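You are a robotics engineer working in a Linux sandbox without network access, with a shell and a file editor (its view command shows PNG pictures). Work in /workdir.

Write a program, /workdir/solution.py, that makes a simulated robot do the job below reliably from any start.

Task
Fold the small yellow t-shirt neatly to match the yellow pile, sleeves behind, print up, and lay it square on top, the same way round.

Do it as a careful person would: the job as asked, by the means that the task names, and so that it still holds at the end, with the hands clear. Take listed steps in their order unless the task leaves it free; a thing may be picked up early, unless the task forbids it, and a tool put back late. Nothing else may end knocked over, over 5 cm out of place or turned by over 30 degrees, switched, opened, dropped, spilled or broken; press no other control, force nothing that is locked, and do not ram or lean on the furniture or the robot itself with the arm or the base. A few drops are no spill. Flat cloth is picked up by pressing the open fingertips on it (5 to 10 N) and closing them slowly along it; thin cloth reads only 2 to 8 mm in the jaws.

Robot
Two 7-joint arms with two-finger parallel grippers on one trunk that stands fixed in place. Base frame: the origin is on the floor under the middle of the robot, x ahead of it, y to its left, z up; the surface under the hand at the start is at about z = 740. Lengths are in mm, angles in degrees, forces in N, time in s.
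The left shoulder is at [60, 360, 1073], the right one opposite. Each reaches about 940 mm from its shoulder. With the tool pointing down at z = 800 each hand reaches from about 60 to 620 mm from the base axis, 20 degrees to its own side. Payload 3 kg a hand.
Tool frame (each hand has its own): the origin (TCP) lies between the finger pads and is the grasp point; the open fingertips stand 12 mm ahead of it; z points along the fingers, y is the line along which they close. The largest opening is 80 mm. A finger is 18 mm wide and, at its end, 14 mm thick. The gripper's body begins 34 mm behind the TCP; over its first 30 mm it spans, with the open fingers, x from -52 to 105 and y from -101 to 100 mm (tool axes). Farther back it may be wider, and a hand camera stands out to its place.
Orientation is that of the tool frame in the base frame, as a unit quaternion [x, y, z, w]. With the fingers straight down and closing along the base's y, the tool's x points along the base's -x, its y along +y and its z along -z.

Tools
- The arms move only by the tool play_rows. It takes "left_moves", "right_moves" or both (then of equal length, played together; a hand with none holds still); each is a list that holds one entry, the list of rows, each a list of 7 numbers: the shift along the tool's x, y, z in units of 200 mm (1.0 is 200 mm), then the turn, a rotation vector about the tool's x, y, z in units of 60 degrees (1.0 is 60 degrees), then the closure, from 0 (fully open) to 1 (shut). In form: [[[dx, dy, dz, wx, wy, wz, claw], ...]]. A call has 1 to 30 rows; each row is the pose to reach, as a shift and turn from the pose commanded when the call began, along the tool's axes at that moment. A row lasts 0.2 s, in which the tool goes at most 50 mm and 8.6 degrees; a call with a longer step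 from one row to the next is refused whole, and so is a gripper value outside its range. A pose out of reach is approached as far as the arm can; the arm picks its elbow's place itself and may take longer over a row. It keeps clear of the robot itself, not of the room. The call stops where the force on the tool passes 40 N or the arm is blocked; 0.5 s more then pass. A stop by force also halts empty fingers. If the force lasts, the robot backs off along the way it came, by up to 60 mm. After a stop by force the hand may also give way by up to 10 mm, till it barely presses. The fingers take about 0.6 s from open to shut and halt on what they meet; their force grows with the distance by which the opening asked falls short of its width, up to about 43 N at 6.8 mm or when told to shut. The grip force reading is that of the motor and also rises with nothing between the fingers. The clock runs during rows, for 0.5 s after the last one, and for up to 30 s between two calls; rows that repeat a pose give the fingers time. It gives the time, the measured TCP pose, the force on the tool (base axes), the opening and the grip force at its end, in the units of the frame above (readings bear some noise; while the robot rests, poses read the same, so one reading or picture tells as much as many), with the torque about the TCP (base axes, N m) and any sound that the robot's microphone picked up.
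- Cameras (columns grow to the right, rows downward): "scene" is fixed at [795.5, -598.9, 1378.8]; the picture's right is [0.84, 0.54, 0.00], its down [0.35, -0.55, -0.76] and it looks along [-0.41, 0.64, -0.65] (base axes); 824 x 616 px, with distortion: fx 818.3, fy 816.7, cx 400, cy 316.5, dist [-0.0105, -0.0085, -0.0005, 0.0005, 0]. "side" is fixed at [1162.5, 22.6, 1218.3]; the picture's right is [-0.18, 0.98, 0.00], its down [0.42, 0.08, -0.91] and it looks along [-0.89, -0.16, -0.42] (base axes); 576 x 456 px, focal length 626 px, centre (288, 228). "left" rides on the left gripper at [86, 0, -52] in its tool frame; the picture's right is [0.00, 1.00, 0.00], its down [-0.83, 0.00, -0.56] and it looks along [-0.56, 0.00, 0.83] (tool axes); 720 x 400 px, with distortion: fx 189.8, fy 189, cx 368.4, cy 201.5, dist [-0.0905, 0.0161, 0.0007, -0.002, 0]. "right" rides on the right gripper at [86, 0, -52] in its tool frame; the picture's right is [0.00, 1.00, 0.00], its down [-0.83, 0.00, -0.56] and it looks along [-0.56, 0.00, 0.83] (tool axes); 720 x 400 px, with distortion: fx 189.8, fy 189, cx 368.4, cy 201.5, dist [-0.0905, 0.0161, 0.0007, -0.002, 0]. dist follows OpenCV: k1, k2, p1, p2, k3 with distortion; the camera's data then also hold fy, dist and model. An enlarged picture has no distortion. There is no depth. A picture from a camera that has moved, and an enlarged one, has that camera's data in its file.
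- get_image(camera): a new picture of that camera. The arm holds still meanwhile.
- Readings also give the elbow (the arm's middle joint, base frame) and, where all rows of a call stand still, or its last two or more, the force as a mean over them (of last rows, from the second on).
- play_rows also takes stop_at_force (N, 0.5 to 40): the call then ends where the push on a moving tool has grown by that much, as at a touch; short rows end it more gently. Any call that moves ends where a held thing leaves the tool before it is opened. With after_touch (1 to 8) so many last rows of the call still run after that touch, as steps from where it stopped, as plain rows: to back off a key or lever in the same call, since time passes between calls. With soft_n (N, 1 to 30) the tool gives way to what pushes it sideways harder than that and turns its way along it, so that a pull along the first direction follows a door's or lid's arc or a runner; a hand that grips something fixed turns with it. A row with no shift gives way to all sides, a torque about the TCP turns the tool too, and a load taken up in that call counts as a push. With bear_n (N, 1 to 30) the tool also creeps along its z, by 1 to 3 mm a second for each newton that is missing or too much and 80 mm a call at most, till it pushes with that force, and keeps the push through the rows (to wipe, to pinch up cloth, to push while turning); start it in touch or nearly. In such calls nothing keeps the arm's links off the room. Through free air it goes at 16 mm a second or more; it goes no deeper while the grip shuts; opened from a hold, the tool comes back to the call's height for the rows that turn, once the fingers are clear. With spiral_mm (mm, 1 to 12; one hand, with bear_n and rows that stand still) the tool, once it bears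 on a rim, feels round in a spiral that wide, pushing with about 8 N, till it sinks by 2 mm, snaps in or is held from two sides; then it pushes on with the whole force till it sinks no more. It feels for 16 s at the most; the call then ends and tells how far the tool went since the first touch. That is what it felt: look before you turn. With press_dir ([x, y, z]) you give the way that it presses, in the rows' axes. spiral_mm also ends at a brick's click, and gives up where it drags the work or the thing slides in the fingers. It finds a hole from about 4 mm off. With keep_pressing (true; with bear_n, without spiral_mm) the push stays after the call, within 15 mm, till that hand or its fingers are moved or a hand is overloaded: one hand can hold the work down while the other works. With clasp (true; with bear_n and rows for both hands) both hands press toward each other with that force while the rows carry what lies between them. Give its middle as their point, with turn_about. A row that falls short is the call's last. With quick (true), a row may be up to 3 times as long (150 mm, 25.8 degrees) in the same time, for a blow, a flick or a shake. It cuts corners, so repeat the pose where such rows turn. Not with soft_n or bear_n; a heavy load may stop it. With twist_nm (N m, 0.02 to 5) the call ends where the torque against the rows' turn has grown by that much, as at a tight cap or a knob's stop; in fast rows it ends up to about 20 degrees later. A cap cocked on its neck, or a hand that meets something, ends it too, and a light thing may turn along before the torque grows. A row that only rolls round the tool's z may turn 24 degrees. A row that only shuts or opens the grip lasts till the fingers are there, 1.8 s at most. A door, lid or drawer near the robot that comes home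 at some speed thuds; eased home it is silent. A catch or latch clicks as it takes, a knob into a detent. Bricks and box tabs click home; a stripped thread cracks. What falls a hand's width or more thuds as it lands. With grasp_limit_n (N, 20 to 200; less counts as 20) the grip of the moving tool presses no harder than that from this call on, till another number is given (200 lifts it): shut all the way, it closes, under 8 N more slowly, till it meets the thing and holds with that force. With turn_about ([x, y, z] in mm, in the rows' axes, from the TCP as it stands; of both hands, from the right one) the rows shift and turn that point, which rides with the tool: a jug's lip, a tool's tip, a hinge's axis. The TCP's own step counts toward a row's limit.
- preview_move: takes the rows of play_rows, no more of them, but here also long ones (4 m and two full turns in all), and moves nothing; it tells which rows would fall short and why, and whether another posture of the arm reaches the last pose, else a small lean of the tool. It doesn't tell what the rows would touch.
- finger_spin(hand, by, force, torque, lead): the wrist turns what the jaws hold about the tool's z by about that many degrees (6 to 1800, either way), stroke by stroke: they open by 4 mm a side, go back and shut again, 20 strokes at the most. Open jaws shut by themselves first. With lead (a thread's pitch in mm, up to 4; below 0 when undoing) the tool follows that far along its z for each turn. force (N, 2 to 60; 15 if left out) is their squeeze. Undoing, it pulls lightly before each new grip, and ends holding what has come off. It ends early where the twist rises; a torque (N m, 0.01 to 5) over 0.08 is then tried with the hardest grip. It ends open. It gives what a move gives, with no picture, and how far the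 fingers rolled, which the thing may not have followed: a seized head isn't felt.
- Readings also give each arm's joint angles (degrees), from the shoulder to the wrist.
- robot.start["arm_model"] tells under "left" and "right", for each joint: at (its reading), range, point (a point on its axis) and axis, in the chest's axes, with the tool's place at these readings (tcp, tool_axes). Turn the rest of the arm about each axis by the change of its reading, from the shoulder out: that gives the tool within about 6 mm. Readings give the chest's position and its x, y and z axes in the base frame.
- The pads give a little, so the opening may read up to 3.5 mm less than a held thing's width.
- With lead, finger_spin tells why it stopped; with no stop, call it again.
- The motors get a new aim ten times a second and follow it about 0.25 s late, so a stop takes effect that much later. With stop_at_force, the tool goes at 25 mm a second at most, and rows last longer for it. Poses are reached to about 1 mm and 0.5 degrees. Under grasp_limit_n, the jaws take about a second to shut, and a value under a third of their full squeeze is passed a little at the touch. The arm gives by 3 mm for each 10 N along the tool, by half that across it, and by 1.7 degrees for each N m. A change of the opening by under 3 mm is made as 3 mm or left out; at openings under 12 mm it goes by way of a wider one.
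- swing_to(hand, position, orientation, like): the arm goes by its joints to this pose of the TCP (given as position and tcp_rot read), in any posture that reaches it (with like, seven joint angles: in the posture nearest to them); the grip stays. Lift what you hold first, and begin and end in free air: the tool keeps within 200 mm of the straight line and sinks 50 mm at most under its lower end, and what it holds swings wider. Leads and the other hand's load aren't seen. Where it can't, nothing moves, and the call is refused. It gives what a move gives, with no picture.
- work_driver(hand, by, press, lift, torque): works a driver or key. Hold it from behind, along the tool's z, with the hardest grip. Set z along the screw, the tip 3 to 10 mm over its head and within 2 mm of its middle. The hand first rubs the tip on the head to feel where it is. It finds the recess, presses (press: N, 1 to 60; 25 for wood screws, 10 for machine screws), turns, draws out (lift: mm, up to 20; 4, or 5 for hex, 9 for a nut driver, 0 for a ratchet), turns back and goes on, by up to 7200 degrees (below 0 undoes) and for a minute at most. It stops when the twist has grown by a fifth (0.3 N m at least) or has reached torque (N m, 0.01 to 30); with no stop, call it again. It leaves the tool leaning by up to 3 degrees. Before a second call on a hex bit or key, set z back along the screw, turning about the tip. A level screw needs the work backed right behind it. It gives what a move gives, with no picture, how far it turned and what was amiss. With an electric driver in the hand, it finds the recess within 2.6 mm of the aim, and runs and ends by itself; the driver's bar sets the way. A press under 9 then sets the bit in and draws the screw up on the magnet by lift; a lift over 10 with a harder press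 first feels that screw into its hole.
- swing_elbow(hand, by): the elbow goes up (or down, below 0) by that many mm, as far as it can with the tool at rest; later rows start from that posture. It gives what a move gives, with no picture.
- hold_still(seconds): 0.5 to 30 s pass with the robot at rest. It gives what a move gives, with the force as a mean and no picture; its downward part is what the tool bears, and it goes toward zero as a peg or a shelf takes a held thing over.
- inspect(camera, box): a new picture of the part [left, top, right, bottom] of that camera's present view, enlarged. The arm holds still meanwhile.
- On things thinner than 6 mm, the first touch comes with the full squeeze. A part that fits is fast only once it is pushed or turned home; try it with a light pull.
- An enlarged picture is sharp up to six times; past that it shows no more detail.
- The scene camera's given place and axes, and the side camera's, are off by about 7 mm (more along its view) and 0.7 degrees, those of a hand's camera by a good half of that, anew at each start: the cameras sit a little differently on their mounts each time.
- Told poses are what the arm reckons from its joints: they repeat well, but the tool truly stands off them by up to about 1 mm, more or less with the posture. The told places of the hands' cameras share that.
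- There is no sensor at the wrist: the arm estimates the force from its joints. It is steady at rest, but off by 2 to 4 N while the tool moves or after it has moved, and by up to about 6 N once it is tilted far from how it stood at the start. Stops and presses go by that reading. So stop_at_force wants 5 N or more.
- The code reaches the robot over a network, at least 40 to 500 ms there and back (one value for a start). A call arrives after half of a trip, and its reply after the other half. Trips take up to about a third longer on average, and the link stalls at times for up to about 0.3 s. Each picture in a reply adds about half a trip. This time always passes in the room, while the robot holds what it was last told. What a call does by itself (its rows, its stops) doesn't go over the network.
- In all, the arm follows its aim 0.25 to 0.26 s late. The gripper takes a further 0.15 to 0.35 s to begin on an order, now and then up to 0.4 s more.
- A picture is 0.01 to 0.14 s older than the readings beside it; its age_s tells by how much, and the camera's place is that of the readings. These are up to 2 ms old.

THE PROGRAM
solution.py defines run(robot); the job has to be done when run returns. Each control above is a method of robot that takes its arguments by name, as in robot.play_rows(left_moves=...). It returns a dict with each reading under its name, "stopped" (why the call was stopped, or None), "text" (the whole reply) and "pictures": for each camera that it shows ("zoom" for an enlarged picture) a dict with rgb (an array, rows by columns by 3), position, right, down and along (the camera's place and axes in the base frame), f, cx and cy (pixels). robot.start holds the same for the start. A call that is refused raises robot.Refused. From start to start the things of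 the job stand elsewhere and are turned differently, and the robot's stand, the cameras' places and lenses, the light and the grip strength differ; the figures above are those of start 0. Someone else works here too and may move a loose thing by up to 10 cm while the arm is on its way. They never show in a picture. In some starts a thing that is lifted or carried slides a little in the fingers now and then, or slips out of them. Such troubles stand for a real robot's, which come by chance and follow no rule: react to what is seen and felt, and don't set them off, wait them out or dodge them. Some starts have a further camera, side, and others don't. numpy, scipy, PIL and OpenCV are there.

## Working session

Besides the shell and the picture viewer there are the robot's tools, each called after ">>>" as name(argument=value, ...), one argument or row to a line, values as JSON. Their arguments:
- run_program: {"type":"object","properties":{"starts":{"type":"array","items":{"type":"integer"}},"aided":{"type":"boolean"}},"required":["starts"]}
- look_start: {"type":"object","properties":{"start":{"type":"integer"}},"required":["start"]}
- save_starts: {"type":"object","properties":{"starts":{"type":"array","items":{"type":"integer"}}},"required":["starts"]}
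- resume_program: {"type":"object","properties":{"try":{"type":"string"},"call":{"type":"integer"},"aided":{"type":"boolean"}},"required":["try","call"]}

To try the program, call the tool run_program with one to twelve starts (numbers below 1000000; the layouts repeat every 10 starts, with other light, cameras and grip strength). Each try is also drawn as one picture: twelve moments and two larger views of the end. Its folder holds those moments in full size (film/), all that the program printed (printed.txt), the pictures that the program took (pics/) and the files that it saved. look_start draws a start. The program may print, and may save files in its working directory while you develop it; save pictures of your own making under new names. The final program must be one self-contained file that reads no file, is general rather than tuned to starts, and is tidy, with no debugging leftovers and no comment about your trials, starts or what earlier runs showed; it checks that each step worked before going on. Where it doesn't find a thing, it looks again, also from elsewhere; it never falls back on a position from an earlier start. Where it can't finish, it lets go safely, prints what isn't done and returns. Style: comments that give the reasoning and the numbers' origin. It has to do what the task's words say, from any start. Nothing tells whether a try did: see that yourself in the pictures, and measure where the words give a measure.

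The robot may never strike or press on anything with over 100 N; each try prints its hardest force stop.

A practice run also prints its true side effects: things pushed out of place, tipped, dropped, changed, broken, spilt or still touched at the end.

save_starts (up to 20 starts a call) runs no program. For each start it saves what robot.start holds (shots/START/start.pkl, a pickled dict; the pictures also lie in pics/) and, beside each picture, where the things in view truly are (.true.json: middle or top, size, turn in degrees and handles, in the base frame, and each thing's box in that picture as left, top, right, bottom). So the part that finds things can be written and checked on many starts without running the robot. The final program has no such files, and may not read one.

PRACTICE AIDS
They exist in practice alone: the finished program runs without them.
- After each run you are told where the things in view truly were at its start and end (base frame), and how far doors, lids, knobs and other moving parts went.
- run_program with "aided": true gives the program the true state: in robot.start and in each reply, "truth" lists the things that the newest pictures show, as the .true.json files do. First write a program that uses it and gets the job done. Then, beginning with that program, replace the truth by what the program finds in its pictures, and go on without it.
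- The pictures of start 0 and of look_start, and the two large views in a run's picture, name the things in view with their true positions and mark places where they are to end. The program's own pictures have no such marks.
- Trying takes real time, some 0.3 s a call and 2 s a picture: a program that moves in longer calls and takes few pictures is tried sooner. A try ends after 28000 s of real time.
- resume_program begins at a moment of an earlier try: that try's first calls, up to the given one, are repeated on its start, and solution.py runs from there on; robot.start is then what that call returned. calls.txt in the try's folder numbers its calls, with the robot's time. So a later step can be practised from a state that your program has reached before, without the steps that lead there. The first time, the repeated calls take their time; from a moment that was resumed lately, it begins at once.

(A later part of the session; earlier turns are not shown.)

```bash
cd /workdir; sed -n 720,1080p dev/main.py
```

```text
                          speed=34 if len(stops) == 2 else 25))
    return stops


def draping(widths):
    """Stops that lay a shirt on its print by one crease and go back over it, which leaves a strip.

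    On the way out the free side is drawn straight, and that fixes where it lies.  On the way back
    the hands keep just slack enough not to drag it, and the new crease rolls along at half their
    speed.  They come down early, so that the flap under them is trailed flat and doesn't buckle.
    """
    out = [Stop(CREASES + 1j * v, np.full(2, height), speed=speed)
           for v, height, speed in ((-335, 390, 45), (-285, 300, 30), (-60, 140, 30), (-165, 155, 30))]
    # A crease ends twice the width from where it would lie flat, and 20 beyond the fingers.
    return out + [Stop(CREASES + 1j * (20 + v - 2 * widths), np.full(2, height), 1j * lean)
                  for v, height, lean in ((95, 80, 14), (50, 48, 20), (0, 36, 20))]


def leaving(stop):
    """Stops that let go and slip the lower fingers out from under the cloth's end."""
    beyond = stop.places - 30 * unit(stop.lean)
    return [stop._replace(gap=44), Stop(beyond, stop.heights + 4, stop.lean, 44), Stop(beyond, np.full(2, 150), 0, 44, 48)]


def wall(excess, scale):
    """A cost that is 1 at a limit and grows e-fold with each `scale` past it."""
    return np.exp(np.minimum(excess / scale, 40))


def carry_cost(hand, place, height):
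    # The reach with as much lean as the height allows, less 20 mm.
    radius, limit = np.abs(place - SHOULDER[hand]), np.interp(height, [15, 100, 330, 560], [810, 855, 900, 860])
    # A leaning hand must keep off the feet of both arms.
    return wall(radius - limit, 12) + wall(325 - radius, 12) + wall(245 - np.abs(place - SHOULDER[OTHER[hand]]), 12)


def clash_cost(places, heights=(15, 15), leans=(0, 0)):
    """The arms want 25 mm between them, and seen from above they must not cross."""
    room = clearance(*zip(places, heights, leans))
    cost = wall(25 - room, 11) + 0.3 * wall(25 - room, 80)
    for hand, own, other in zip(HANDS, places, places[::-1]):
        local = (own - other) * np.conj(unit(other - SHOULDER[OTHER[hand]]))
        cost += wall(np.minimum(-local.real - 60, 60 - SIDE[hand] * local.imag), 15)
    return cost


def aloft_cost(places, heights, leans=(0, 0)):
    return sum(map(carry_cost, HANDS, places, heights)) + clash_cost(places, heights, leans)


# Where and how two hands lay the shirt down; the mark lets a plan that failed be known again.
Plan = namedtuple('Plan', 'cost hand frame stops mark')


class Room:
    """A map of the table and of what stands on it, and what it costs to use its places."""

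    def __init__(self, tops, pile, height, earlier=None):
        self.map, self.last_plan, self.failed_plans = tops[0], None, earlier.failed_plans if earlier else []
        bare, seen = [self.bare_table(top, pile) for top in tops], np.sum([top.seen for top in tops], axis=0)
        # What lies off the table's plane shifts from picture to picture, so most must agree.
        agreed = np.sum([b | top.yellow & top.seen for b, top in zip(bare, tops)], axis=0) > 0.7 * seen
        bare, shirt = np.any(bare, axis=0), np.any([top.yellow for top in tops], axis=0)
        surface = self.map.blobs(ndimage.binary_opening(agreed, iterations=3), 0)[0]
        # A shirt that lies spread out can hide a whole end of the table, which doesn't move.
        spots = np.concatenate([self.map.places[surface], pile(FOLDED), earlier.corners if earlier else []])
        self.corners = cv2.convexHull(np.float32(np.column_stack([spots.real, spots.imag])))[:, 0] @ [1, 1j]
        table = self.map.filled(self.corners)
        # A thing is what no picture shows as bare table, save the shirts and their shadows.
        things = table & (seen > 0) & ~bare
        things = ndimage.binary_opening(things & (self.map.outside(shirt) > 25), iterations=2)
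        self.to_edge, self.to_things = -self.map.outside(table), self.map.outside(things)
        self.pile_height = height
        self.put_pile(pile)

    @staticmethod
    def bare_table(top, pile):
        """What has the colour that prevails round the pile, at 0.55 to 1.35 times its brightness."""
        colour = np.median(top.rgb[top.seen & ~top.yellow & (np.abs(top.places - pile(-100 - 200j)) < 260)], axis=0)
        ratio = np.log((top.rgb + 5) / (colour + 5))
        return top.seen & (np.ptp(ratio, axis=2) < 0.09) & (ratio.mean(2) > -0.6) & (ratio.mean(2) < 0.3)

    def put_pile(self, pile):
        self.pile = pile
        self.to_pile = to_pile = self.map.outside(self.map.filled(pile(FOLDED * 1.09)))
        # Cloth may at need hang over the edge or touch the pile, but must keep off other things.
        self.for_cloth = [np.logaddexp(0, (5 - self.to_edge) / 12),
                          np.logaddexp(0, (15 - to_pile) / 10) + 2.5 * np.logaddexp(0, (20 - self.to_things) / 12)]
        # Fingers reach 45 from the TCP; the hand's body clears the pile, but not taller things.
        self.for_hand = (wall(35 - self.to_edge, 15) + wall(50 - to_pile, 12) + 0.5 / (1 + wall(to_pile - 100, 15))
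                         + wall(85 - self.to_things, 18))

    def cloth_cost(self, frame, outline, care=1):
        """For a piece of cloth lying in a frame; `care` weighs its touching anything."""
        points = along_outline(outline, 90)
        places = np.array([frame(z) for z in np.append(points, (points[::3] + points.mean()) / 2)])
        overhang, overlap = (self.map.read(field, places) for field in self.for_cloth)
        return 4 * overhang.mean(0) + care * (4 * overlap.mean(0) + 0.5 * overlap.max(0))

    def low_cost(self, place):
        return self.map.read(self.for_hand, place)

    def off_pile(self, place):
        """The place, shifted by up to 30 so that open fingers come down beside the pile."""
        slope = sum(step * self.map.read(self.to_pile, place + step) for step in (8, 8j, -8, -8j))
        return place + unit(slope) * np.clip(45 - self.map.read(self.to_pile, place), 0, 30)

    def pile_cost(self, place, yaw, lean):
        """For the fingers or the rim of the hand's body, 47 above their tips, coming down on the pile."""
        total, tilt = 0, cis(np.abs(lean))
        for offset, rise in [(z, 0) for z in (42j, -42j)] + [(z, 47) for z in (100j, -100j, 30 + 90j, 30 - 90j, 52, -105)]:
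            offset = offset * cis(yaw)
            height = rise and rise * tilt.real + dot(offset, unit(lean)) * tilt.imag
            total += (np.clip(1 - self.map.read(self.to_pile, place + offset) / 12, 0, 2)
                      * np.clip((self.pile_height + 2 - height) / 5, 0, 1))
        return total

    def pinch_cost(self, hand, place, closing=None):
        """A hand can lean out to reach 70 farther, but only about the line along which it closes."""
        away = place - SHOULDER[hand]
        share = 0.7 if closing is None else np.abs((unit(away) / closing).imag)
        return wall(np.abs(away) - 770 - 65 * share, 12) + wall(345 - np.abs(away), 12) + self.low_cost(place)

    def pair_cost(self, places, closing=None):
        return sum(self.pinch_cost(hand, place, closing) for hand, place in zip(HANDS, places)) + clash_cost(places)

    def waist_cost(self, places):
        """Two hands close together lean apart with their cameras outward, 105 from the fingers."""
        total, leans = 0, [-APART * SIDE[hand] * unit(places[0] - places[1]) for hand in HANDS]
        for hand, place, lean in zip(HANDS, places, leans):
            total += self.low_cost(place) + wall(overstretch(hand, place, 15, lean) + 8, 12)
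            total += wall(25 - self.map.read(self.to_pile, place - 105 * unit(lean)), 12)
        return total + clash_cost(places, leans=leans)

    def way_cost(self, frame, hand, stops):
        """For stops given in a frame, with this hand's place first."""
        total, order = 0, slice(None, None, SIDE[hand])
        for stop in stops:
            places, heights = [frame(z) for z in stop.places[order]], stop.heights[order]
            total += aloft_cost(places, heights, [frame.way(lean) for lean in np.full(2, stop.lean)[order]])
            total += sum(self.low_cost(place) for place, height in zip(places, heights) if height < 70)
        return total

    def cheapest(self, kind, cost):
        """The place and direction with the least cost: a coarse search, then a fine one round it.

        Plans like one that has ended in a mishap cost more, so that it isn't simply repeated.
        """
        grid = self.map.places[::6, ::6][self.to_edge[::6, ::6] > -60]
        places, directions = grid[np.abs(grid - 60) < 950], cis(np.arange(0, 360, 12))
        for _ in range(2):
            places, directions = (a.ravel() for a in np.meshgrid(places, directions))
            costs = cost(places, directions) + sum(
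                1.5 * np.exp(-np.abs(places - place) / 100 - 3 * np.abs(directions - direction))
                for failed, place, direction in self.failed_plans if failed == kind)
            place, direction = places[costs.argmin()], directions[costs.argmin()]
            ticks = np.arange(-36, 37, 6)
            places, directions = place + ticks[:, None] + 1j * ticks, direction * cis(np.arange(-12, 13, 2))
        return float(costs.min()), place, direction

    def plan_trail(self, hand, start):
        """Where one hand ends trailing the shirt, and which way, for the other to take its tail."""
        other, order = OTHER[hand], slice(None, None, SIDE[hand])

        def cost(end, way):
            total = carry_cost(hand, end - 480 * way, 520) + carry_cost(hand, end - 240 * way, 270) + carry_cost(hand, end, 90)
            total += np.minimum(self.low_cost(end - 30 * way), 2) + 0.001 * np.abs(end - 480 * way - start)
            total += self.cloth_cost(Frame(end, -way), mirrored([80 + 50j, 460 + 50j]))
            total += np.minimum(*[self.pinch_cost(h, end - 230 * way) for h in HANDS]) / 2
            for tail in (end - 370 * way, end - 440 * way):
                total += self.pinch_cost(other, tail) / 2
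            return total + clash_cost((end, end - 370 * way)[order], (90, 150)[order])
        total, *plan = self.cheapest(hand, cost)
        self.last_plan = (hand, *plan)
        log('trail', hand, total, plan[0], deg(plan[1]))  #D
        return plan

    def plan(self, name, hand, sign, cost, stops):
        """The plan with the frame of the least cost; the search turns it about the shirt's middle."""
        kind = name, hand, sign
        total, place, axis = self.cheapest(kind, lambda place, axis: cost(Frame(place - 200 * axis, axis, sign)))
        return Plan(total, hand, Frame(place - 200 * axis, axis, sign), stops, (kind, place, axis))

    def plan_lay(self, name, hand, signs, grips, shape, sequel, savings):
        """Where to lay down a shape that hangs from two grips, the first of them in this hand.

        `sequel` gives the cost of what comes next from the frame in which it will lie.  Where the
        arms can't reach far enough, one of the savings (cut, short) shortens their way.
        """
        far, high, plans = shape.imag.min(), grips.imag.max(), []
        for cut, short in savings:
            penalty, stops = cut / 30 + short / 40, laying(grips, far, cut, short)
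            if plans and min(plan.cost for plan in plans) < penalty + 1:
                break

            def cost(frame):
                return (penalty + self.cloth_cost(frame, clipped(shape, far + cut, high - short))
                        + self.way_cost(frame, hand, [stops[0], stops[-1]]) + sequel(frame))
            plans += [self.plan(name, hand, sign, cost, stops) for sign in signs]
        log('  plans', name, hand, signs, [round(p.cost, 1) for p in plans])  #D
        return min(plans, key=lambda plan: plan.cost)

    def either_way_cost(self, frame, places):
        """For pinching two places with whichever hands suit them; a miss costs no more than a new try."""
        return np.minimum(np.minimum(*[self.pair_cost([frame(z) for z in pair]) for pair in (places, places[::-1])]), 2 * FEASIBLE)

    def plan_ends(self, length):
        """Where to lay a shirt that hangs from its longest stretch.

        Either the other sleeve will lie 300 deep beside the held hem corner, or the whole hem will.
        """
        half = 0.48 * min(length, 460)
        shape = 200 + np.array([-half, half, 145 - 310j, -145 - 310j])
        pairs = 200 + np.array([[half - 10, 125 - 290j], [10 - half, -125 - 290j], [135 - 295j, -135 - 295j]])
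        return self.plan_lay('ends', 'left', [1, -1], shape[:2], shape,
                             lambda frame: sum(self.either_way_cost(frame, pair) for pair in pairs) / 2, [(0, 0), (70, 0)])

    def plan_hem(self):
        """Where to lay a shirt that hangs from its hem, so that one of its sides can be taken."""
        def hanging(z):
            return 200 + 1j * (z - HEM_GRIPS[0].real)

        def sequel(frame):
            costs = [self.either_way_cost(frame, hanging(pair)) for pair in (SIDE_GRIPS, np.conj(SIDE_GRIPS))]
            return np.minimum(*costs) + 0.2 * np.maximum(*costs)
        return self.plan_lay('hem', 'left', [1, -1], hanging(HEM_GRIPS), hanging(FLAT), sequel, [(0, 0), (50, 0), (50, 60)])

    def plan_drape(self, hand, sign):
        """Where to drape a shirt into a strip that the hands can then take across its middle."""
        stops, middle = draping(2 * CREASES.imag), -2j * crease_at(WAIST)

        def cost(frame):
            return (self.way_cost(frame, hand, [stops[0], stops[2], stops[-1]])
                    + self.cloth_cost(frame, middle + mirrored([-10 + 90j, 400 + 85j]), 4)
                    + self.waist_cost([frame(WAIST + middle) + side * 62j * frame.axis for side in (-1, 1)]))
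        return self.plan('drape', hand, sign, cost, stops)

    def plan_side(self, hand, sign, print_up):
        """Where to lay a shirt that hangs from one side, so that the hands can go on with the other."""
        def sequel(frame):
            again = self.either_way_cost(frame, np.conj(SIDE_GRIPS))
            if not print_up:
                return again + 3
            return 0.3 * again + self.pair_cost([frame(z) for z in np.conj(CREASES)][::SIDE[hand]], frame.way(1j))
        return self.plan_lay('side', hand, [sign], SIDE_GRIPS, FLAT, sequel, [(0, 30), (0, 80), (50, 80), (95, 110)])


# ---------------------------------------------------------------------------- the job

class Job:
    def __init__(self, robot):
        self.robot, self.arms = robot, Arms(robot)
        self.room, self.shirt, self.let_go_at, self.stacked, self.setbacks = None, None, [], False, 0

    # -- looking

    def snap(self, hand, target, half, height=4):
        picture = self.arms.picture(hand, target + half * cis(np.arange(0, 360, 30)), height)
        top = Top(picture, target, half + 60, height, 1.5 if half > 200 else 1)
        if self.arms.truth: [top.mark(complex(*c[:2]), col) for c, col in zip(self.arms.truth['own_corners'] + [self.arms.truth['neck']], [(255, 0, 0)] * 2 + [(0, 0, 255)] * 2 + [(0, 255, 0)])]  #D
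        return top

    def look(self, target, half, camera_height, height=4, hand=None):
        """Look with the nearer hand, while the other one keeps out of the picture."""
        hand = hand or min(HANDS, key=lambda h: abs(target - SHOULDER[h]))
        self.arms.move(**self.arms.approach({OTHER[hand]: parked(OTHER[hand]), hand: viewing(hand, target, camera_height)}))
        return self.snap(hand, target, half, height)

    def pile_in(self, top, margin):
        """The part of a view that the pile covers, from its foot to its top."""
        rise = (self.room.pile_height - top.height) / (top.camera_height - top.height)
        covered = False
        for places in (top.places, top.places + rise * (top.camera - top.places)):
            local = self.room.pile.local(places)
            covered |= (np.abs(local.real) < PILE_LENGTH / 2 + margin) & (np.abs(local.imag) < PILE_WIDTH / 2 + margin)
        return covered

    def pile_has_moved(self, top):
        """Whether a good part of its top, beside the print, is no longer yellow."""
        rise = (self.room.pile_height - 5 - top.height) / (top.camera_height - top.height)
        local = self.room.pile.local(top.places + rise * (top.camera - top.places))
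        plain = (np.abs(local.real) < PILE_LENGTH / 2 - 15) & (np.abs(local.imag) < PILE_WIDTH / 2 - 12)
        plain &= (np.abs(local.imag) > 64) | (local.real < -45)
        self._miss = (plain & top.seen & ~top.yellow).sum() * top.mm ** 2  #D
        return (plain & top.seen & ~top.yellow).sum() * top.mm ** 2 > 1500

    def shirt_in(self, top):
        # A hand that holds the shirt may hide the pile.
        if not self.arms.holding and self.pile_has_moved(top):
            save('moved', top.draw)  #D
            raise Mishap('the pile has been moved')
        cloth = top.cloth(without=self.pile_in(top, 20))
        if cloth is None:
            save('lost', top.draw)  #D
            raise Mishap('the shirt is not where it was expected')
        self.shirt = top.places[cloth].mean()
        return cloth

    def find_pile(self, near, height):
        """Look straight down on the pile; its top shirt is widest halfway up its thickness.

        Where the shirt lies on it or against it, the pile is taken to be where it was last seen.
        """
        sighting = folded_shirt(self.look(near, 190, 400, height - LAYER / 2))
        if sighting.frame: log('pile', sighting.frame.origin, deg(sighting.frame.axis), sighting.miss, height); sighting.top.poly(sighting.frame(FOLDED)); save('pile', sighting.top.draw)  #D
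        if sighting.miss < 9:
            return sighting.frame
        if not self.room:
            raise Mishap('the pile is not to be seen')
        return self.room.pile

    def survey(self, shift):
        """Map the table from both hands' cameras, and find the pile and the shirt."""
        arms, room, pictures = self.arms, self.room, []
        for target in (480, 760):
            order = sorted(HANDS, key=lambda hand: SIDE[hand] * arms.place(hand).imag)
            arms.move(**arms.approach({hand: viewing(hand, target + shift + 250j * SIDE[hand], 520) for hand in order}))
            pictures += [self.robot.get_image(camera=hand)['pictures'][hand] for hand in HANDS]
        sightings = [folded_shirt(Top(p, 550, 600, 2 * LAYER, 2.5)) for p in pictures]
        log('survey', np.array([s.miss for s in sightings]))  #D
        sightings = sorted((s for s in sightings if s.miss < 14), key=lambda s: s.miss)
        if sightings:
            height = room.pile_height if room else pile_height(sightings)
            pile = self.find_pile(sightings[0].frame.origin, height)
        elif room:
            pile, height = room.pile, room.pile_height
        else:
            raise Mishap('the pile is not to be seen')
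        self.room = Room([Top(p, 650 + 150j, 850, 0, 5) for p in pictures], pile, height, room)
        m = self.room.map; m.draw[self.room.to_things < 0] = (255, 0, 0); m.draw[abs(self.room.to_edge) < 6] = (0, 255, 0); m.poly(pile(FOLDED)); save('room', m.draw)  #D
        found = []
        for top in (Top(p, 600, 700, 30, 4) for p in pictures):
            cloth = top.cloth(without=self.pile_in(top, 20) | (self.room.map.read(self.room.to_edge, top.places) < -100))
            if cloth is not None:
                found.append(top.places[cloth].mean())
        self.shirt = complex(np.median(np.real(found)), np.median(np.imag(found))) if found else pile.origin
        return bool(found)

    # -- handling

    def stance(self, hand, place, closing, slack=0, turn=0, lean=0):
        """Yaw and lean for a pinch that closes within `slack` degrees of a direction.

        Both fingertips must touch, so the hand leans about the closing line only: by 18
        degrees with the camera going down, by 35 with it going up.  `turn` is still to come.
        """
        off, flip, pitch = np.meshgrid(np.linspace(-slack, slack, 9), 180 * np.arange(-2, 4), np.arange(-18, 36))
        yaws = deg(closing) - 90 + flip + off
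        leans = -pitch * cis(yaws)
        cost = (6 * np.maximum(overstretch(hand, place, 13, leans), 0) + np.abs(leans - lean) + np.abs(off)
                + 0.15 * np.abs(yaws - self.arms.yaw(hand)) + 9 * np.abs(allowed_yaw(hand, place, yaws) - yaws)
                + np.abs(allowed_yaw(hand, place, yaws + turn) - yaws - turn) + 60 * self.room.pile_cost(place, yaws, leans))
        return place, yaws.flat[cost.argmin()], leans.flat[cost.argmin()]

    def pair_cost(self, hand, places, closing=None):
        return self.room.pair_cost(places[::SIDE[hand]], closing)

    def pinch_pair(self, hand, places, closing, slack=0):
        """Pinch two places, the first of them with this hand."""
        left, right = places[::SIDE[hand]]
        self.arms.pinch({h: self.stance(h, place, closing, slack, deg(1j / (left - right)), -8 * SIDE[h] * unit(left - right))
```

```bash
cd /workdir; sed -n 1080,1421p dev/main.py
```

```text
        self.arms.pinch({h: self.stance(h, place, closing, slack, deg(1j / (left - right)), -8 * SIDE[h] * unit(left - right))
                         for h, place in zip(HANDS, (left, right))}, 48)

    def follow(self, plan, stops, shake=False):
        """Lift the shirt, lead the hands through stops in the plan's frame and let go."""
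        log('lay', plan.mark[0][0], plan.cost, plan.hand, plan.frame(200), deg(plan.frame.axis), plan.frame.sign, 'start v', plan.stops[0].places[0].imag, 'end', plan.stops[-1].places[0].imag)  #D
        frame, order, way = plan.frame, slice(None, None, SIDE[plan.hand]), []
        for stop in stops + leaving(stops[-1]):
            places = frame(stop.places)
            # Leaning by 20 degrees, a hand's body comes lower than the pile's top.
            share = np.interp(self.room.map.read(self.room.to_pile, places), [100, 130], [0.4, 1])
            way.append(stop._replace(places=places[order], heights=stop.heights[order], lean=(share * frame.way(stop.lean))[order]))
        held, first = np.array([self.arms.place(hand) for hand in HANDS]), way[0]
        spread = first.places - first.places.mean()
        over = held.mean() + 0.3 * (self.shirt - held.mean()) + spread * unit(3 * unit((held[0] - held[1]) / spread[0]) + 1)
        self.room.last_plan, self.let_go_at = plan.mark, way[-1].places
        lift = [Stop(over, first.heights - 0.4 * first.heights.max(), speed=45), first]
        if shake:
            self.arms.carry(lift, loose=1)
            shake(self, frame)  #D
            self.arms.carry(way[1:])
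        else:
            self.arms.carry(lift + way[1:], loose=1)

    def grips_at(self, top, cloth, corners):
        """Places 20 in from these corners of the cloth."""
        spots = top.places[cloth]
        return self.room.off_pile(np.array([end + 20 * tip(spots, -np.abs(spots - end))[1] for end in corners]))

    # -- opening the shirt out

    def take_heap(self):
        """Take a little cloth from the top of the heap, which stands about 100 high."""
        top = self.look(self.shirt, 220, 420, 60)
        cloth = self.shirt_in(top)
        place = top.places.flat[top.outside(cloth).argmin()]
        top.mark(place); save('heap', top.draw)  #D
        hand = min(HANDS, key=lambda h: abs(place - SHOULDER[h]))
        _, yaw, lean = self.stance(hand, place, 1j * unit(place - SHOULDER[hand]))
        ways = self.arms.approach({OTHER[hand]: parked(OTHER[hand]), hand: to(place, 150, yaw, lean, 56)})
        ways[hand] += [to(height=70), to(gap=0), to(height=95)]
        self.arms.move((48, 48, 25), **ways)
        if self.arms.has_cloth(hand):
            self.arms.holding.add(hand)

    def take_from_pile(self):
        pile = self.room.pile
        hand = min(HANDS, key=lambda h: abs(pile.origin - SHOULDER[h]))
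        outward = unit(pile.origin - SHOULDER[hand])
        self.arms.pinch({hand: (pile(-40), deg(outward), 0)}, 60, self.room.pile_height)
        self.shirt = pile.origin

    def take_corner(self, top, cloth):
        """Take a corner that sticks out and can be pinched; not one that was just held to no avail."""
        spots = top.places[cloth][::5]
        merit = np.abs(spots - spots.mean()) / 25 - sum(6 / (1 + wall(np.abs(spots - z) - 110, 20)) for z in self.let_go_at)
        hand, cost = min(((hand, self.room.pinch_cost(hand, spots) - merit) for hand in HANDS), key=lambda o: o[1].min())
        end, inward = tip(spots, -cost)
        log('corner', hand, end); top.mark(end, (0, 255, 255), 5); save('corner', top.draw)  #D
        self.take_tip(hand, end, inward)

    def take_tip(self, hand, end, inward):
        place = complex(self.room.off_pile(end + 22 * inward))
        if self.room.pinch_cost(hand, place) > 3 * FEASIBLE:
            raise Mishap('no hand can pinch the shirt where it lies')
        self.arms.pinch({hand: self.stance(hand, place, inward, 60)}, 60)

    def trail(self, hand):
        """Let the shirt hang from one hand, trail it onto the table and give a view of its tail."""
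        arms, other = self.arms, OTHER[hand]
        end, way = self.room.plan_trail(hand, self.shirt)
        start, target = end - 480 * way, end - 330 * way
        # Jaws that close along the way leave the cloth free to lie down on either face.
        yaw = min(deg(way) + np.arange(-270, 271, 180), key=lambda y: abs(y - deg(end - SHOULDER[hand])))
        over = arms.place(hand) + 0.6 * (self.shirt - arms.place(hand))
        over = SHOULDER[hand] + unit(over - SHOULDER[hand]) * np.clip(abs(over - SHOULDER[hand]), 380, 830)
        if other in arms.holding:
            arms.release(other)
        arms.move(**arms.approach({other: parked(other)}), **{
            hand: [to(), to(arms.place(hand) + 0.3 * (over - arms.place(hand)), max(arms.height(hand), 200)),
                   to(over, 560, (yaw + arms.yaw(hand)) / 2, 0)]})
        arms.move((48, 48, 44), **{hand: [to(start, 530, yaw), to(end - 70 * way, 90), to(end)],
                                   other: [to(), viewing(other, target - 100 * way, 480), viewing(other, target - 50 * way, 480)]})
        return self.snap(other, target, 260)

    def take_ends(self):
        """Hand the shirt on from tail to tail, until the hands hold its longest stretch."""
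        arms, room = self.arms, self.room
        for turn in range(5):
            hand = min(arms.holding)
            top = self.trail(hand)
            spots, held = top.places[self.shirt_in(top)], arms.place(hand)
            hindrance = np.minimum(*[room.pinch_cost(h, spots) for h in HANDS])
            end, inward = tip(spots, np.abs(spots - held) - 8 * np.maximum(hindrance - 2 * FEASIBLE, 0))
            length, self.shirt = abs(end - held), (end + held) / 2
            log('TAIL', turn, length); top.mark(end); top.text('%.0f' % length); save('tail', top.draw)  #D
            costs = {h: room.pinch_cost(h, end + 22 * inward) + (h == hand) for h in HANDS}
            # From a sleeve to the far hem corner is 500; the grip and the rise to the hand use
            # up about 40 of that, and a tail that has landed in a bunch up to 70 more.
            if (length > 390 - 60 * (turn > 2) and costs[OTHER[hand]] < 2 * FEASIBLE
                    and clash_cost((held, end)[::SIDE[hand]], (90, 15)[::SIDE[hand]]) < FEASIBLE):
                self.take_tip(OTHER[hand], end, inward)
                return length
            arms.release(hand)
            self.take_tip(min(HANDS, key=costs.get), end, inward)
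        raise Mishap("the shirt doesn't hang free")

    def lay_by_ends(self, length):
        plan = self.room.plan_ends(length)
        self.follow(plan, plan.stops)
        self.shirt = plan.frame(200 - 135j)

    def lay_by_hem(self, top, cloth):
        """Hang the shirt by its hem, if that lies flat and within reach, and lay it down."""
        for hem in top.hems(cloth):
            places = self.grips_at(top, cloth, hem.places)
            hand = min(HANDS, key=lambda h: self.pair_cost(h, places))
            if hem.flaw < 7 and self.pair_cost(hand, places) < 2 * FEASIBLE:
                [top.mark(z, (255, 0, 255), 5) for z in hem.places]; top.text('%.0f' % hem.flaw, 2); save('hem', top.draw)  #D
                plan = self.room.plan_hem()
                if plan.cost < 3 * FEASIBLE:
                    self.pinch_pair(hand, places, hem.frame.axis, 30)
                    self.follow(plan, plan.stops, SHAKE)
                    self.shirt = plan.frame(200 - 190j)
                    return True
        return False

    def lay_by_side(self, top, cloth, sides):
        """Hang the shirt by a sleeve's tip and the hem corner under it, and lay it down, print up
        if there is room for that.  The hand at the hem is held lower, so that the hem hangs plumb.
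        """
        options = []
        for side, hand in ((side, hand) for side in sides for hand in HANDS):
            places, sign = self.grips_at(top, cloth, side.places), side.frame.sign
            cost, print_up = self.pair_cost(hand, places), top.print_up(side.frame, cloth)
            log('  side', np.round(side.places), 'flaw', side.flaw, 'cost', cost, hand, 'print up', print_up)  #D
            if cost < 2 * FEASIBLE:
                # Laid in a frame of the same sign, the shirt keeps the same face up.
                plans = self.room.plan_side(hand, sign, print_up), self.room.plan_side(hand, -sign, not print_up)
                options += [(cost + plan.cost + side.flaw, places, side, plan) for plan in plans if plan.cost < 3 * FEASIBLE]
        if not options:
            return False
        _, places, side, plan = min(options, key=lambda option: option[0])
        top.mark(side.places[0], (0, 255, 255), 5); top.mark(side.places[1], (255, 255, 255), 5); top.text('%.0f %s' % (side.flaw, 'UP' if top.print_up(side.frame, cloth) == (plan.frame.sign == side.frame.sign) else 'DOWN'), 2); save('side', top.draw)  #D
        self.pinch_pair(plan.hand, places, side.frame.way(1j), 30)
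        self.follow(plan, plan.stops, SHAKE)
        self.shirt = plan.frame(180 - 20j)
        return True

    def unfurl(self, top, cloth, last):
        """Lay the shirt down anew by the edge that shows best; gives which, if any does.

        A flat side has a flaw under 9.  A worse one is worth a try where the shirt was just laid.
        """
        sides = top.sides(cloth)
        if self.lay_by_side(top, cloth, [side for side in sides if side.flaw < 9]):
            return 'side'
        if last != 'hem' and self.lay_by_hem(top, cloth):
            return 'hem'
        if self.lay_by_side(top, cloth, [side for side in sides if 9 <= side.flaw < (17 if last in ('ends', 'hem') else 13)]):
            return 'side'
        return None

    # -- folding

    def drape(self, creases, errors=0):
        """Take the shirt by the best of these creases and drape it; gives the strip's frame, with v
        toward that crease, or None if none is within reach.  `errors` tell how far out the crease lies.
        """
        options = []
        for crease, hand in ((crease, hand) for crease in creases for hand in HANDS):
            cost = self.pair_cost(hand, crease.places, crease.frame.way(1j))
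            if cost < 2 * FEASIBLE:
                plan = self.room.plan_drape(hand, -crease.frame.sign)
                log('  page', hand, crease.frame.sign, crease.flaw, cost, plan.cost)  #D
                options += [(cost + plan.cost + 8 * crease.flaw, crease, plan)] * (plan.cost < 3 * FEASIBLE)
        if not options:
            return None
        _, crease, plan = min(options, key=lambda option: option[0])
        self.pinch_pair(plan.hand, crease.places, crease.frame.way(1j))
        # Most of this crease's error is made up for by the next, so that the width comes out right.
        self.follow(plan, draping(2 * CREASES.imag + 0.3 * errors))
        strip = Frame(plan.frame(-2j * crease_at(WAIST)), plan.frame.axis, crease.frame.sign)
        self.shirt = strip(200)
        return strip

    def measure_strip(self, planned):
        """The strip's frame (by its print), its two edges at some u, its print's slant and its flaw."""
        top = self.look(planned(200), 250, 430, 10)
        cloth = self.shirt_in(top)
        spots, bands = top.places[cloth], top.bands(cloth)
        if not bands:
            save('strip', top.draw)  #D
            raise Mishap('the print is not up')
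        local, us = planned.local(spots), np.arange(60, 340, 20)
        axis = unit(planned.way(1 + 1j * np.polyfit(us, [edges(local, u).mean() for u in us], 1)[0]))
        frame = Frame(bands[0].origin - BAND * axis, axis, planned.sign)
        local, us = frame.local(spots), np.array([35, 80, 130, WAIST, 290, 365])
        sides = us[:, None] + 1j * np.array([edges(local, u) for u in us])
        slant = planned.sign * deg((bands[0].axis / axis) ** 2) / 2
        excess, ends = np.diff(sides.imag)[:, 0] - 2 * crease_at(us), np.percentile(local.real, [0.1, 99.9])
        flaws = excess.max() / 18, -excess[:4].min() / 18, abs(sides.imag[:3].mean()) / 15, abs(slant) / 9, (ends[1] - 402) / 30
        log('STRIP', planned.local(frame.origin), deg(axis / planned.axis), 'slant', slant, 'ends', ends, 'sides', sides.imag.T.round().tolist(), 'excess', excess.round(), 'flaws', np.array(flaws)); top.poly(frame(mirrored([-13 + 85j, 402 + 78j]))); top.text(str(excess.round())); save('strip', top.draw)  #D
        return frame, sides, slant, max(flaws)

    def perfect_strip(self, planned):
        """While the strip is faulty, keep its better crease and make the other anew."""
        frame, sides, slant, flaw = self.measure_strip(planned)
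        for lenience in (1, 1.2):
            if flaw < lenience:
                break
            distances = np.abs(sides.imag)
            better = np.abs(distances - crease_at(sides.real)).mean(0).argmin()
            turned = Frame(frame.origin, frame.axis, frame.sign * (1 if better else -1))
            errors = np.interp(CREASES.real, sides.real[:, 0], distances[:, better]) - CREASES.imag
            log('REDO', better, errors)  #D
            planned = self.drape([Edge(turned(CREASES + 1j * (errors - 6)), turned, 0)], errors)
            if not planned:
                break
            frame, sides, slant, flaw = self.measure_strip(planned)
        if flaw > 1.5:
            raise Mishap("the sides don't fold evenly")
        return frame, sides, slant

    def stack(self, frame, sides, slant):
        """Take the strip across its middle and trail it onto the pile, hem half under."""
        arms, pile, floor = self.arms, self.room.pile, self.room.pile_height
        # Along the lettering, so that a sheared strip hangs square; 18 in from its edges.
        across = sides[3].imag + [18, -18]
        held = frame(WAIST + 1j * across.mean() + 1j * (across - across.mean()) * cis(slant))[::int(frame.sign)]
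        leftward, middle = unit(held[0] - held[1]), held.mean()
        apart = np.array([1, -1]) * abs(held[0] - middle)
        log('waist cost', float(self.room.waist_cost(held)))  #D
        if self.room.waist_cost(held) > 4 * FEASIBLE:
            raise Mishap("the hands can't take the strip")
        # The cameras look outward, where there is room for them.
        arms.pinch({hand: (place, deg(leftward / 1j) - 90 * SIDE[hand], -APART * SIDE[hand] * leftward)
                    for hand, place in zip(HANDS, held)}, 50, 2, fresh=True)
        final = -1j * pile.axis

        def stop(u, height, gap=0, speed=22):
            return Stop(pile(u) + apart * final, floor + height, 0, gap, speed)

        turned = middle + apart * leftward * (final / leftward) ** 0.25
        self.stacked = True
        arms.carry([Stop(held, 110, speed=35), Stop(turned, floor + 255, speed=35), stop(-125, 262, speed=35)], APART + 6, loose=2)
        self.film()  #D
        arms.carry([stop(-132, 241), stop(-112, 209), stop(0, 103), stop(86, 38), stop(86, 32), stop(86, 32, 45),
                    stop(106, 32, 45), stop(106, 150, 45, 40)], APART + 6)
        self.shirt = pile.origin

    def film(self):  #D
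        for cam in ('scene', 'side'):  #D
            if cam in self.robot.start.get('pictures', {}): save(cam, self.robot.get_image(camera=cam)['pictures'][cam]['rgb'])  #D

    def check_stack(self):
        """How far the shirt on the pile is from neat; 1 is as much as may pass."""
        pile = self.room.pile
        top = self.look(pile.origin, 190, 420, self.room.pile_height + 15)
        cloth = top.cloth()
        if cloth is None or not top.bands(cloth):
            return np.inf
        local, band = pile.local(top.places[cloth]), top.bands(cloth)[0]
        ends, sides = np.percentile(local.real, [0.1, 99.9]), np.percentile(local.imag, [0.1, 99.9])
        rims = np.array([edges(local, u) for u in np.arange(-70, 71, 20)])
        flaws = (np.abs(ends - np.array([-1, 1]) * PILE_LENGTH / 2).max() / 20, np.abs(np.abs(sides) - PILE_WIDTH / 2).max() / 20,
                 abs(np.ptp(ends) - PILE_LENGTH) / 18, abs(np.ptp(sides) - PILE_WIDTH) / 20,
                 np.abs(sides - np.median(rims, axis=0)).max() / 14, abs(pile.local(band.origin).imag - sides.mean()) / 18,
                 abs(deg((band.axis / pile.axis) ** 2)) / 2 / 9)
        log('END', ends, sides, 'size', np.ptp(ends).round(), np.ptp(sides).round(), 'band', np.round(pile.local(band.origin)), 'flaws', np.array(flaws), 'top', self.arms.truth and self.arms.truth['top_z']); top.poly(pile(FOLDED)); top.text('%.0fx%.0f %.1f' % (np.ptp(ends), np.ptp(sides), max(flaws))); save('end', top.draw); self.film()  #D
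        return max(flaws)

    # -- the whole

    def attempt(self, number):
        arms, last = self.arms, None
        if not arms.holding:
            found = self.survey((0, 120j, -120j, -100)[number % 4])
            if self.stacked and not found:
                self.take_from_pile()
            elif number == 0:
                self.take_heap()
        while arms.reading['t'] < TIME_LIMIT:
            if arms.holding:
                self.lay_by_ends(self.take_ends())
                last, self.setbacks = 'ends', 0
            top = self.look(self.shirt, 320, 520)
            cloth = self.shirt_in(top)
            # The longer it takes, the less exacting is the choice.
            lenience = 1 + arms.reading['t'] / 2000
            creases = [crease for crease in top.creases(cloth, self.pile_in(top, 20)) if crease.flaw < lenience]
            if creases: save('crease', top.draw)  #D
            planned = self.setbacks < 6 and self.drape(creases)
            if planned:
                strip = self.perfect_strip(planned)
                self.room.put_pile(self.find_pile(self.room.pile.origin, self.room.pile_height))
                self.stack(*strip)
                if self.check_stack() < 1:
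                    return True
                self.take_from_pile()
                continue
            self.setbacks += 1
            last = self.setbacks < 5 and self.unfurl(top, cloth, last)
            if not last:
                self.take_corner(top, cloth)
        return False

    def let_go(self):
        arms = self.arms
        for hand in sorted(arms.holding):
            arms.release(hand)
        order = sorted(HANDS, key=lambda hand: SIDE[hand] * arms.place(hand).imag)
        arms.move(**arms.approach({hand: parked(hand) for hand in order}))

    def recover(self, again):
        """After a mishap a hand that still holds the shirt goes on with it, unless that has just failed."""
        self.arms.take_stock()
        self.setbacks += 1
        if self.room and self.room.last_plan:
            self.room.failed_plans.append(self.room.last_plan)
        if again or len(self.arms.holding) == 2:
            try:
                self.let_go()
            except Mishap:
                self.arms.take_stock()


def run(robot):
    job, done, failed_at = Job(robot), False, -np.inf
    for number in range(20):
        try:
            done = job.attempt(number)
        except SystemExit: return  #D
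        except Mishap as mishap:
            print('Starting over:', mishap)
            log('MISHAP', mishap)  #D
            job.recover(job.arms.reading['t'] < failed_at + 20)
            failed_at = job.arms.reading['t']
        if done or job.arms.reading['t'] > TIME_LIMIT:
            break
    job.recover(True)
    print('The shirt lies folded on the pile.' if done else 'Not done: the shirt is not folded and on the pile.')
```

```bash
cd /workdir; cat dev/mock.py; cat dev/mockall.sh; cat dev/tcrease.py; cat dev/costs.py; cat dev/mkset.py
```

```text
"""Kinematic dry run: real survey pictures, drawn shirts."""
import sys, os, time; sys.path.insert(0,'/workdir/dev')
S=int(sys.argv[1]); FACE=int(sys.argv[2]); CASE=int(sys.argv[3])
os.makedirs(f'/workdir/w/mock{S}',exist_ok=True); os.chdir(f'/workdir/w/mock{S}'); os.system('rm -f *.jpg')
import numpy as np, cv2, pickle, vis
import main as M
from main import cis, deg, unit
from scipy.spatial.transform import Rotation as Rot
D=f'/workdir/runs/014_start{110+S%10}/pics/'; import glob; SV=sorted(f for f in glob.glob(D+'00[1-9]_*t.png'))[:4]; K=[0]
class Robot:
    class Refused(Exception): pass
    def __init__(s):
        s.start=pickle.load(open(f'/workdir/shots/{S%10}/start.pkl','rb')); s.r={k:v for k,v in s.start.items() if k!='pictures'}; s.start=dict(s.r)
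        s.polys=[]; s.real=True; s.tr=[]
    def play_rows(s,**kw):
        r=dict(s.r); P={}
        for k,(rows,) in kw.items():
            h=k[:-6]; R=Rot.from_quat(r[h+'_tcp_rot']); p=np.array(r[h+'_position']); rows=np.array(rows); assert len(rows)<=30
            a=np.vstack([np.zeros(7),rows]); assert np.linalg.norm(np.diff(a[:,:3],axis=0),axis=1).max()*200<=50.01,(h,np.linalg.norm(np.diff(a[:,:3],axis=0),axis=1)*200)
            W=Rot.from_rotvec(a[:,3:6]*60,degrees=True); assert np.degrees((W[:-1].inv()*W[1:]).magnitude()).max()<8.6
            P[h]=(p+R.apply(rows[:,:3]*200),(R*W[1:]).as_matrix()[:,:,2])
            r[h+'_position']=list(P[h][0][-1]); r[h+'_tcp_rot']=list((R*W[-1]).as_quat()); r[h+'_width']=max(5,80*(1-rows[-1,6])); r[h+'_wrist_force']=[0,0,7]
        for h in M.HANDS:
            if h not in P: P[h]=(np.tile(r[h+'_position'],(len(rows),1)),np.tile(Rot.from_quat(r[h+'_tcp_rot']).as_matrix()[:,2],(len(rows),1)))
        Z={}
        for h,(p,z) in P.items():
            lean=unit(z[:,0]+1j*z[:,1])*np.degrees(np.arccos(np.clip(-z[:,2],-1,1))); o=M.overstretch(h,p[:,0]+1j*p[:,1],p[:,2]-740,lean)
            if o.max()>10: M.log('   !!REACH',h,o.max(),p[o.argmax()])
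            f=p-207*z; Z[h]=f[:,0]+1j*f[:,1]
        r['t']+=.2*len(rows)+.7; s.r=r; return r
    def swing_to(s,hand,position,orientation,like):
        r=dict(s.r); r[hand+'_position']=position; r[hand+'_tcp_rot']=orientation; r['t']+=3.5; s.r=r; return r
    def get_image(s,camera): K[0]+=1; return dict(pictures={camera:vis.load(SV[(K[0]-1)%4])})
    def inspect(s,camera,box):
        if s.real: return dict(pictures=dict(zoom=vis.load(D+s.real_name)))
        R=Rot.from_quat(s.r[camera+'_tcp_rot']).as_matrix(); A=R@M.CAMERA_AXES.T
        p=dict(position=np.array(s.r[camera+'_position'])+R@M.CAMERA_AT,right=A[:,0],down=A[:,1],along=A[:,2],f=300,cx=500,cy=400)
        im=np.full((800,1000,3),(125,138,142),np.uint8)
        for k_,(P,col) in enumerate(s.polys+PILE): cv2.fillPoly(im,[vis.project(p,np.column_stack([P.real,P.imag,np.full(len(P),744 if k_<len(s.polys) else 772)])).round().astype(np.int32)],col)
        p['rgb']=im; return dict(pictures=dict(zoom=p))
rb=Robot(); Y=(200,175,50); RED=(220,90,50); BANDP=M.mirrored([108+50j,136+50j]); DRAW=[]
def wrap(cls,name,pre=None,post=None):
    f=getattr(cls,name)
    def g(self,*a,**k):
        if pre: pre(self,*a,**k)
        t=time.time(); r=f(self,*a,**k)
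        if post: post(self,r,*a,**k)
        if time.time()-t>.4 and cls is M.Room: M.log('   cpu',name,time.time()-t)
        return r
    setattr(cls,name,g)
def real(name):
    def f(self,*a,**k): rb.real=True; rb.real_name=name
    return f
PILE=[]
def fake(self,*a,**k):
    rb.real=False
    if self.room: PILE[:]=[(self.room.pile(M.FOLDED),Y)]
import glob; ZN,ZH=[os.path.basename(f) for f in sorted(glob.glob(D+'*zoom.png'))[:2]]; wrap(M.Job,'find_pile',real(ZN),fake); wrap(M.Job,'take_heap',real(ZH),fake)
n=[0]
def trail(self,r,hand,start):
    end,way=r; n[0]+=1; L=240 if n[0]<2 else 435; rb.polys=[(end-way*np.array([0,L/2+70j,L,L/2-70j]),Y)]; DRAW.append((rb.polys[0][0],(255,255,255)))
wrap(M.Room,'plan_trail',None,trail)
st={}
def follow(self,plan,more): st['plan']=plan
wrap(M.Job,'follow',follow)
def diag(self,r,length):
    F=st['plan'].frame; a,b=M.SLEEVE_TIP,np.conj(M.HEM_CORNER); z=(M.along_outline(M.FLAT,5)-(a+b)/2)/unit(b-a)*.95
    # the collar half is at negative imag; CASE mirrors along the line
    case=CASE*(-1)**st.setdefault('k',0); st['k']+=1
    f=lambda q:F(200+case*q.real+1j*q.imag)
    if CASE==0:
        z=(M.along_outline(M.FLAT,5)-90)*-1j; rb.polys=[(F(200+z[z.imag<0]),Y)]; DRAW.append((rb.polys[0][0],(0,0,255))); return
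    rb.polys=[(f(z[z.imag<0]),Y),(f(np.conj(z[z.imag>0])),Y)]+[(f((BANDP-(a+b)/2)/unit(b-a)*.95),RED)]*FACE; DRAW.append((rb.polys[0][0],(0,0,255)))
wrap(M.Job,'lay_by_ends',None,diag)
def hem(self,r,*a):
    if r: rb.polys=[(st['plan'].frame(200+1j*(M.FLAT-372)),Y)]+[(st['plan'].frame(200+1j*(BANDP-372)),RED)]*FACE; DRAW.append((rb.polys[0][0],(0,255,0)))
wrap(M.Job,'lay_by_hem',None,hem)
def side(self,r,*a):
    if r: rb.polys=[(r(M.clipped(M.FLAT,most=M.crease_at(M.FLAT.real))),Y)]; DRAW.append((rb.polys[0][0],(255,0,0)))
wrap(M.Job,'fold_side',None,side)
def page(self,F,*a):
    rb.polys=[(F(M.mirrored([-10+86j,402+78j])),Y),(F(BANDP),RED)]; DRAW.append((rb.polys[0][0],(0,255,255)))
wrap(M.Job,'drape',None,page); wrap(M.Room,'plan_lay')
M.Job.check_stack=lambda self:0
if __name__!='__main__': raise SystemExit
J=[]; wrap(M.Job,'let_go',lambda self: J.append(self))
t=time.time(); M.run(rb); print(S,'cpu %.1f robot %.0f'%(time.time()-t,rb.r['t']))
m=J[0].room.map
for P,c in DRAW: m.poly(P,c)
cv2.imwrite('plan.png',cv2.resize(m.draw[80:290,30:300,::-1],None,fx=2,fy=2))
for s in "$@"; do for fc in "0 1" "1 -1" "1 0"; do
python3 dev/mock.py $s $fc 2>&1 | tail -2 | tr '\n' ' ' | sed 's/The shirt lies folded on the pile./OK/' | cut -c1-150; echo -n " [$fc] "; grep -E "^(lay|waist|MISHAP|REDO)|REACH|room -" w/mock$s/log.txt | awk '/^lay/{printf "%s %s %s v%s s%s; ", $2,$3,substr($4,1,1),$10,$12; next} {printf "%s; ", $0}' | cut -c1-330; done; done
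import sys,os,pickle; sys.path.insert(0,'/workdir/dev')
from mkset import *
for s in pickle.load(open('/workdir/w/set_%s.pkl'%sys.argv[1],'rb')):
    if s['h']<500: continue
    t=Top(vis.load(s['f']),s['mid'],380,4,1.5); j=job(Frame(*s['pile'])); c=t.cloth(without=j.pile_in(t,20)); T=s['truth']
    H=[(round(h.flaw,1),int(min(np.abs(h.places-T[:2]).max(),np.abs(h.places[::-1]-T[:2]).max()))) for h in t.hems(c)]
    C=[round(x.flaw,1) for x in t.creases(c,j.pile_in(t,20))]
    face=np.sign(((T[1]-T[0])/(T[4]-T[:2].mean())).imag)
    S=[(round(x.flaw),int(t.print_up(x.frame,c))) for x in t.sides(c) if x.flaw<17]
    if (H and min(H)[0]<14) or (C and min(C)<3): print(s['name'],'hems',H,'creases',C,S)
import sys,os,glob; sys.path.insert(0,'/workdir/dev'); os.chdir('/workdir/w')
import numpy as np, cv2, vis, main as M
from main import *
def room(L):
    D=f'/workdir/runs/014_start{110+L}/pics/'; P=[vis.load(f) for f in sorted(glob.glob(D+'00[1-9]_*t.png'))[:4]]
    l=[x for x in open(D+'../log.txt') if x.startswith('pile')][0].split(); pile=Frame(complex(l[1]),cis(float(l[2])))
    return Room([Top(p,650+150j,850,0,5) for p in P],pile,42)
if __name__=='__main__':
  out=[]
  for L in map(int,sys.argv[1:]):
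    R=room(L); base=R.map.draw.copy(); m=R.map
    def show(): out.append(cv2.resize(m.draw[100:275,60:260,::-1],None,fx=1.55,fy=1.55)); m.draw=base.copy()
    p=R.plan_ends(420); h=R.plan_hem(); txt='%d ends %.1f v%d hem %.1f v%d |'%(L,p.cost,p.stops[0].places[0].imag,h.cost,h.stops[0].places[0].imag)
    m.poly(p.frame(200+np.array([-200,200,150-312j,-150-312j])),(0,0,255)); show(); m.poly(h.frame(200+1j*(FLAT-372)),(0,255,0)); show()
    for hand in HANDS:
      for sign in (1,-1):
        d=R.plan_drape(hand,sign); p=R.plan_side(hand,sign)
        txt+=' %s%+d side %.1f v%d s%d drape %.1f;'%(hand[0],sign,p.cost,p.stops[0].places[0].imag,p.short,d.cost)
        m.poly(p.frame(clipped(FLAT,most=85)),(255,0,0)); m.poly(d.frame(mirrored([-13+82j,402+82j])-165j),(0,255,255)); m.mark(d.frame(-165j),(0,255,255))
        for s in p.stops[:1]+p.stops[-1:]: [m.mark(z,(255,0,0),2) for z in p.frame(s.places)]
        for s in d.stops[2::4]: [m.mark(z,(0,255,0),2) for z in d.frame(s.places)]
        show()
    print(txt)
  cv2.imwrite('m.png',np.vstack([np.hstack(out[i:i+6]) for i in range(0,len(out),6)]))
import sys,os,glob,pickle,ast; sys.path.insert(0,'/workdir/dev'); os.chdir('/workdir/w')
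import numpy as np, vis, main as M
from main import *
class R: pass
def job(pile):
    j=M.Job.__new__(M.Job); j.room=R(); j.room.pile=pile; j.room.pile_height=42; return j
if __name__=='__main__':
  S=[]
  for d in sorted(sum([glob.glob(f'/workdir/runs/{r}_*') for r in sys.argv[1:]],[])):
    L=open(d+'/log.txt').read().split('\n'); l=[x for x in L if x.startswith('pile')][0].split(); pile=Frame(complex(l[1]),cis(float(l[2])))
    T=[ast.literal_eval(x[9:]) for x in L if x.startswith('   truth')]; last=None
    for f in sorted(glob.glob(d+'/pics/*zoom.png')):
        p=vis.load(f); h=p['position'][2]-740
        if not (500<h<545 or 425<h<436 or 450<h<470): continue
        t=Top(p,600+100j,650,4,5); c=t.cloth(without=job(pile).pile_in(t,20))
        if c is None: continue
        mid=t.places[c].mean(); t=Top(p,mid,380,4,1.5); c=t.cloth(without=job(pile).pile_in(t,20))
        if c is None: continue
        o=t.outside(c); P=[np.array([complex(*q[:2]) for q in x['own_corners']+[x['neck']]]) for x in T]
        k=int(np.argmin([np.maximum(t.read(o,q),0).sum()+np.abs(t.read(o,q)).min()+.3*abs(q.mean()-mid)+.15*np.abs(t.read(o,q)).mean() for q in P]))
        if last==tuple(P[k]): continue
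        last=tuple(P[k]); S.append(dict(f=f,name=d.split('start')[1]+'-'+os.path.basename(f)[:3],mid=mid,pile=(pile.origin,pile.axis),truth=P[k],h=h))
  pickle.dump(S,open('/workdir/w/set_%s.pkl'%'_'.join(sys.argv[1:]),'wb')); print(len(S))
```

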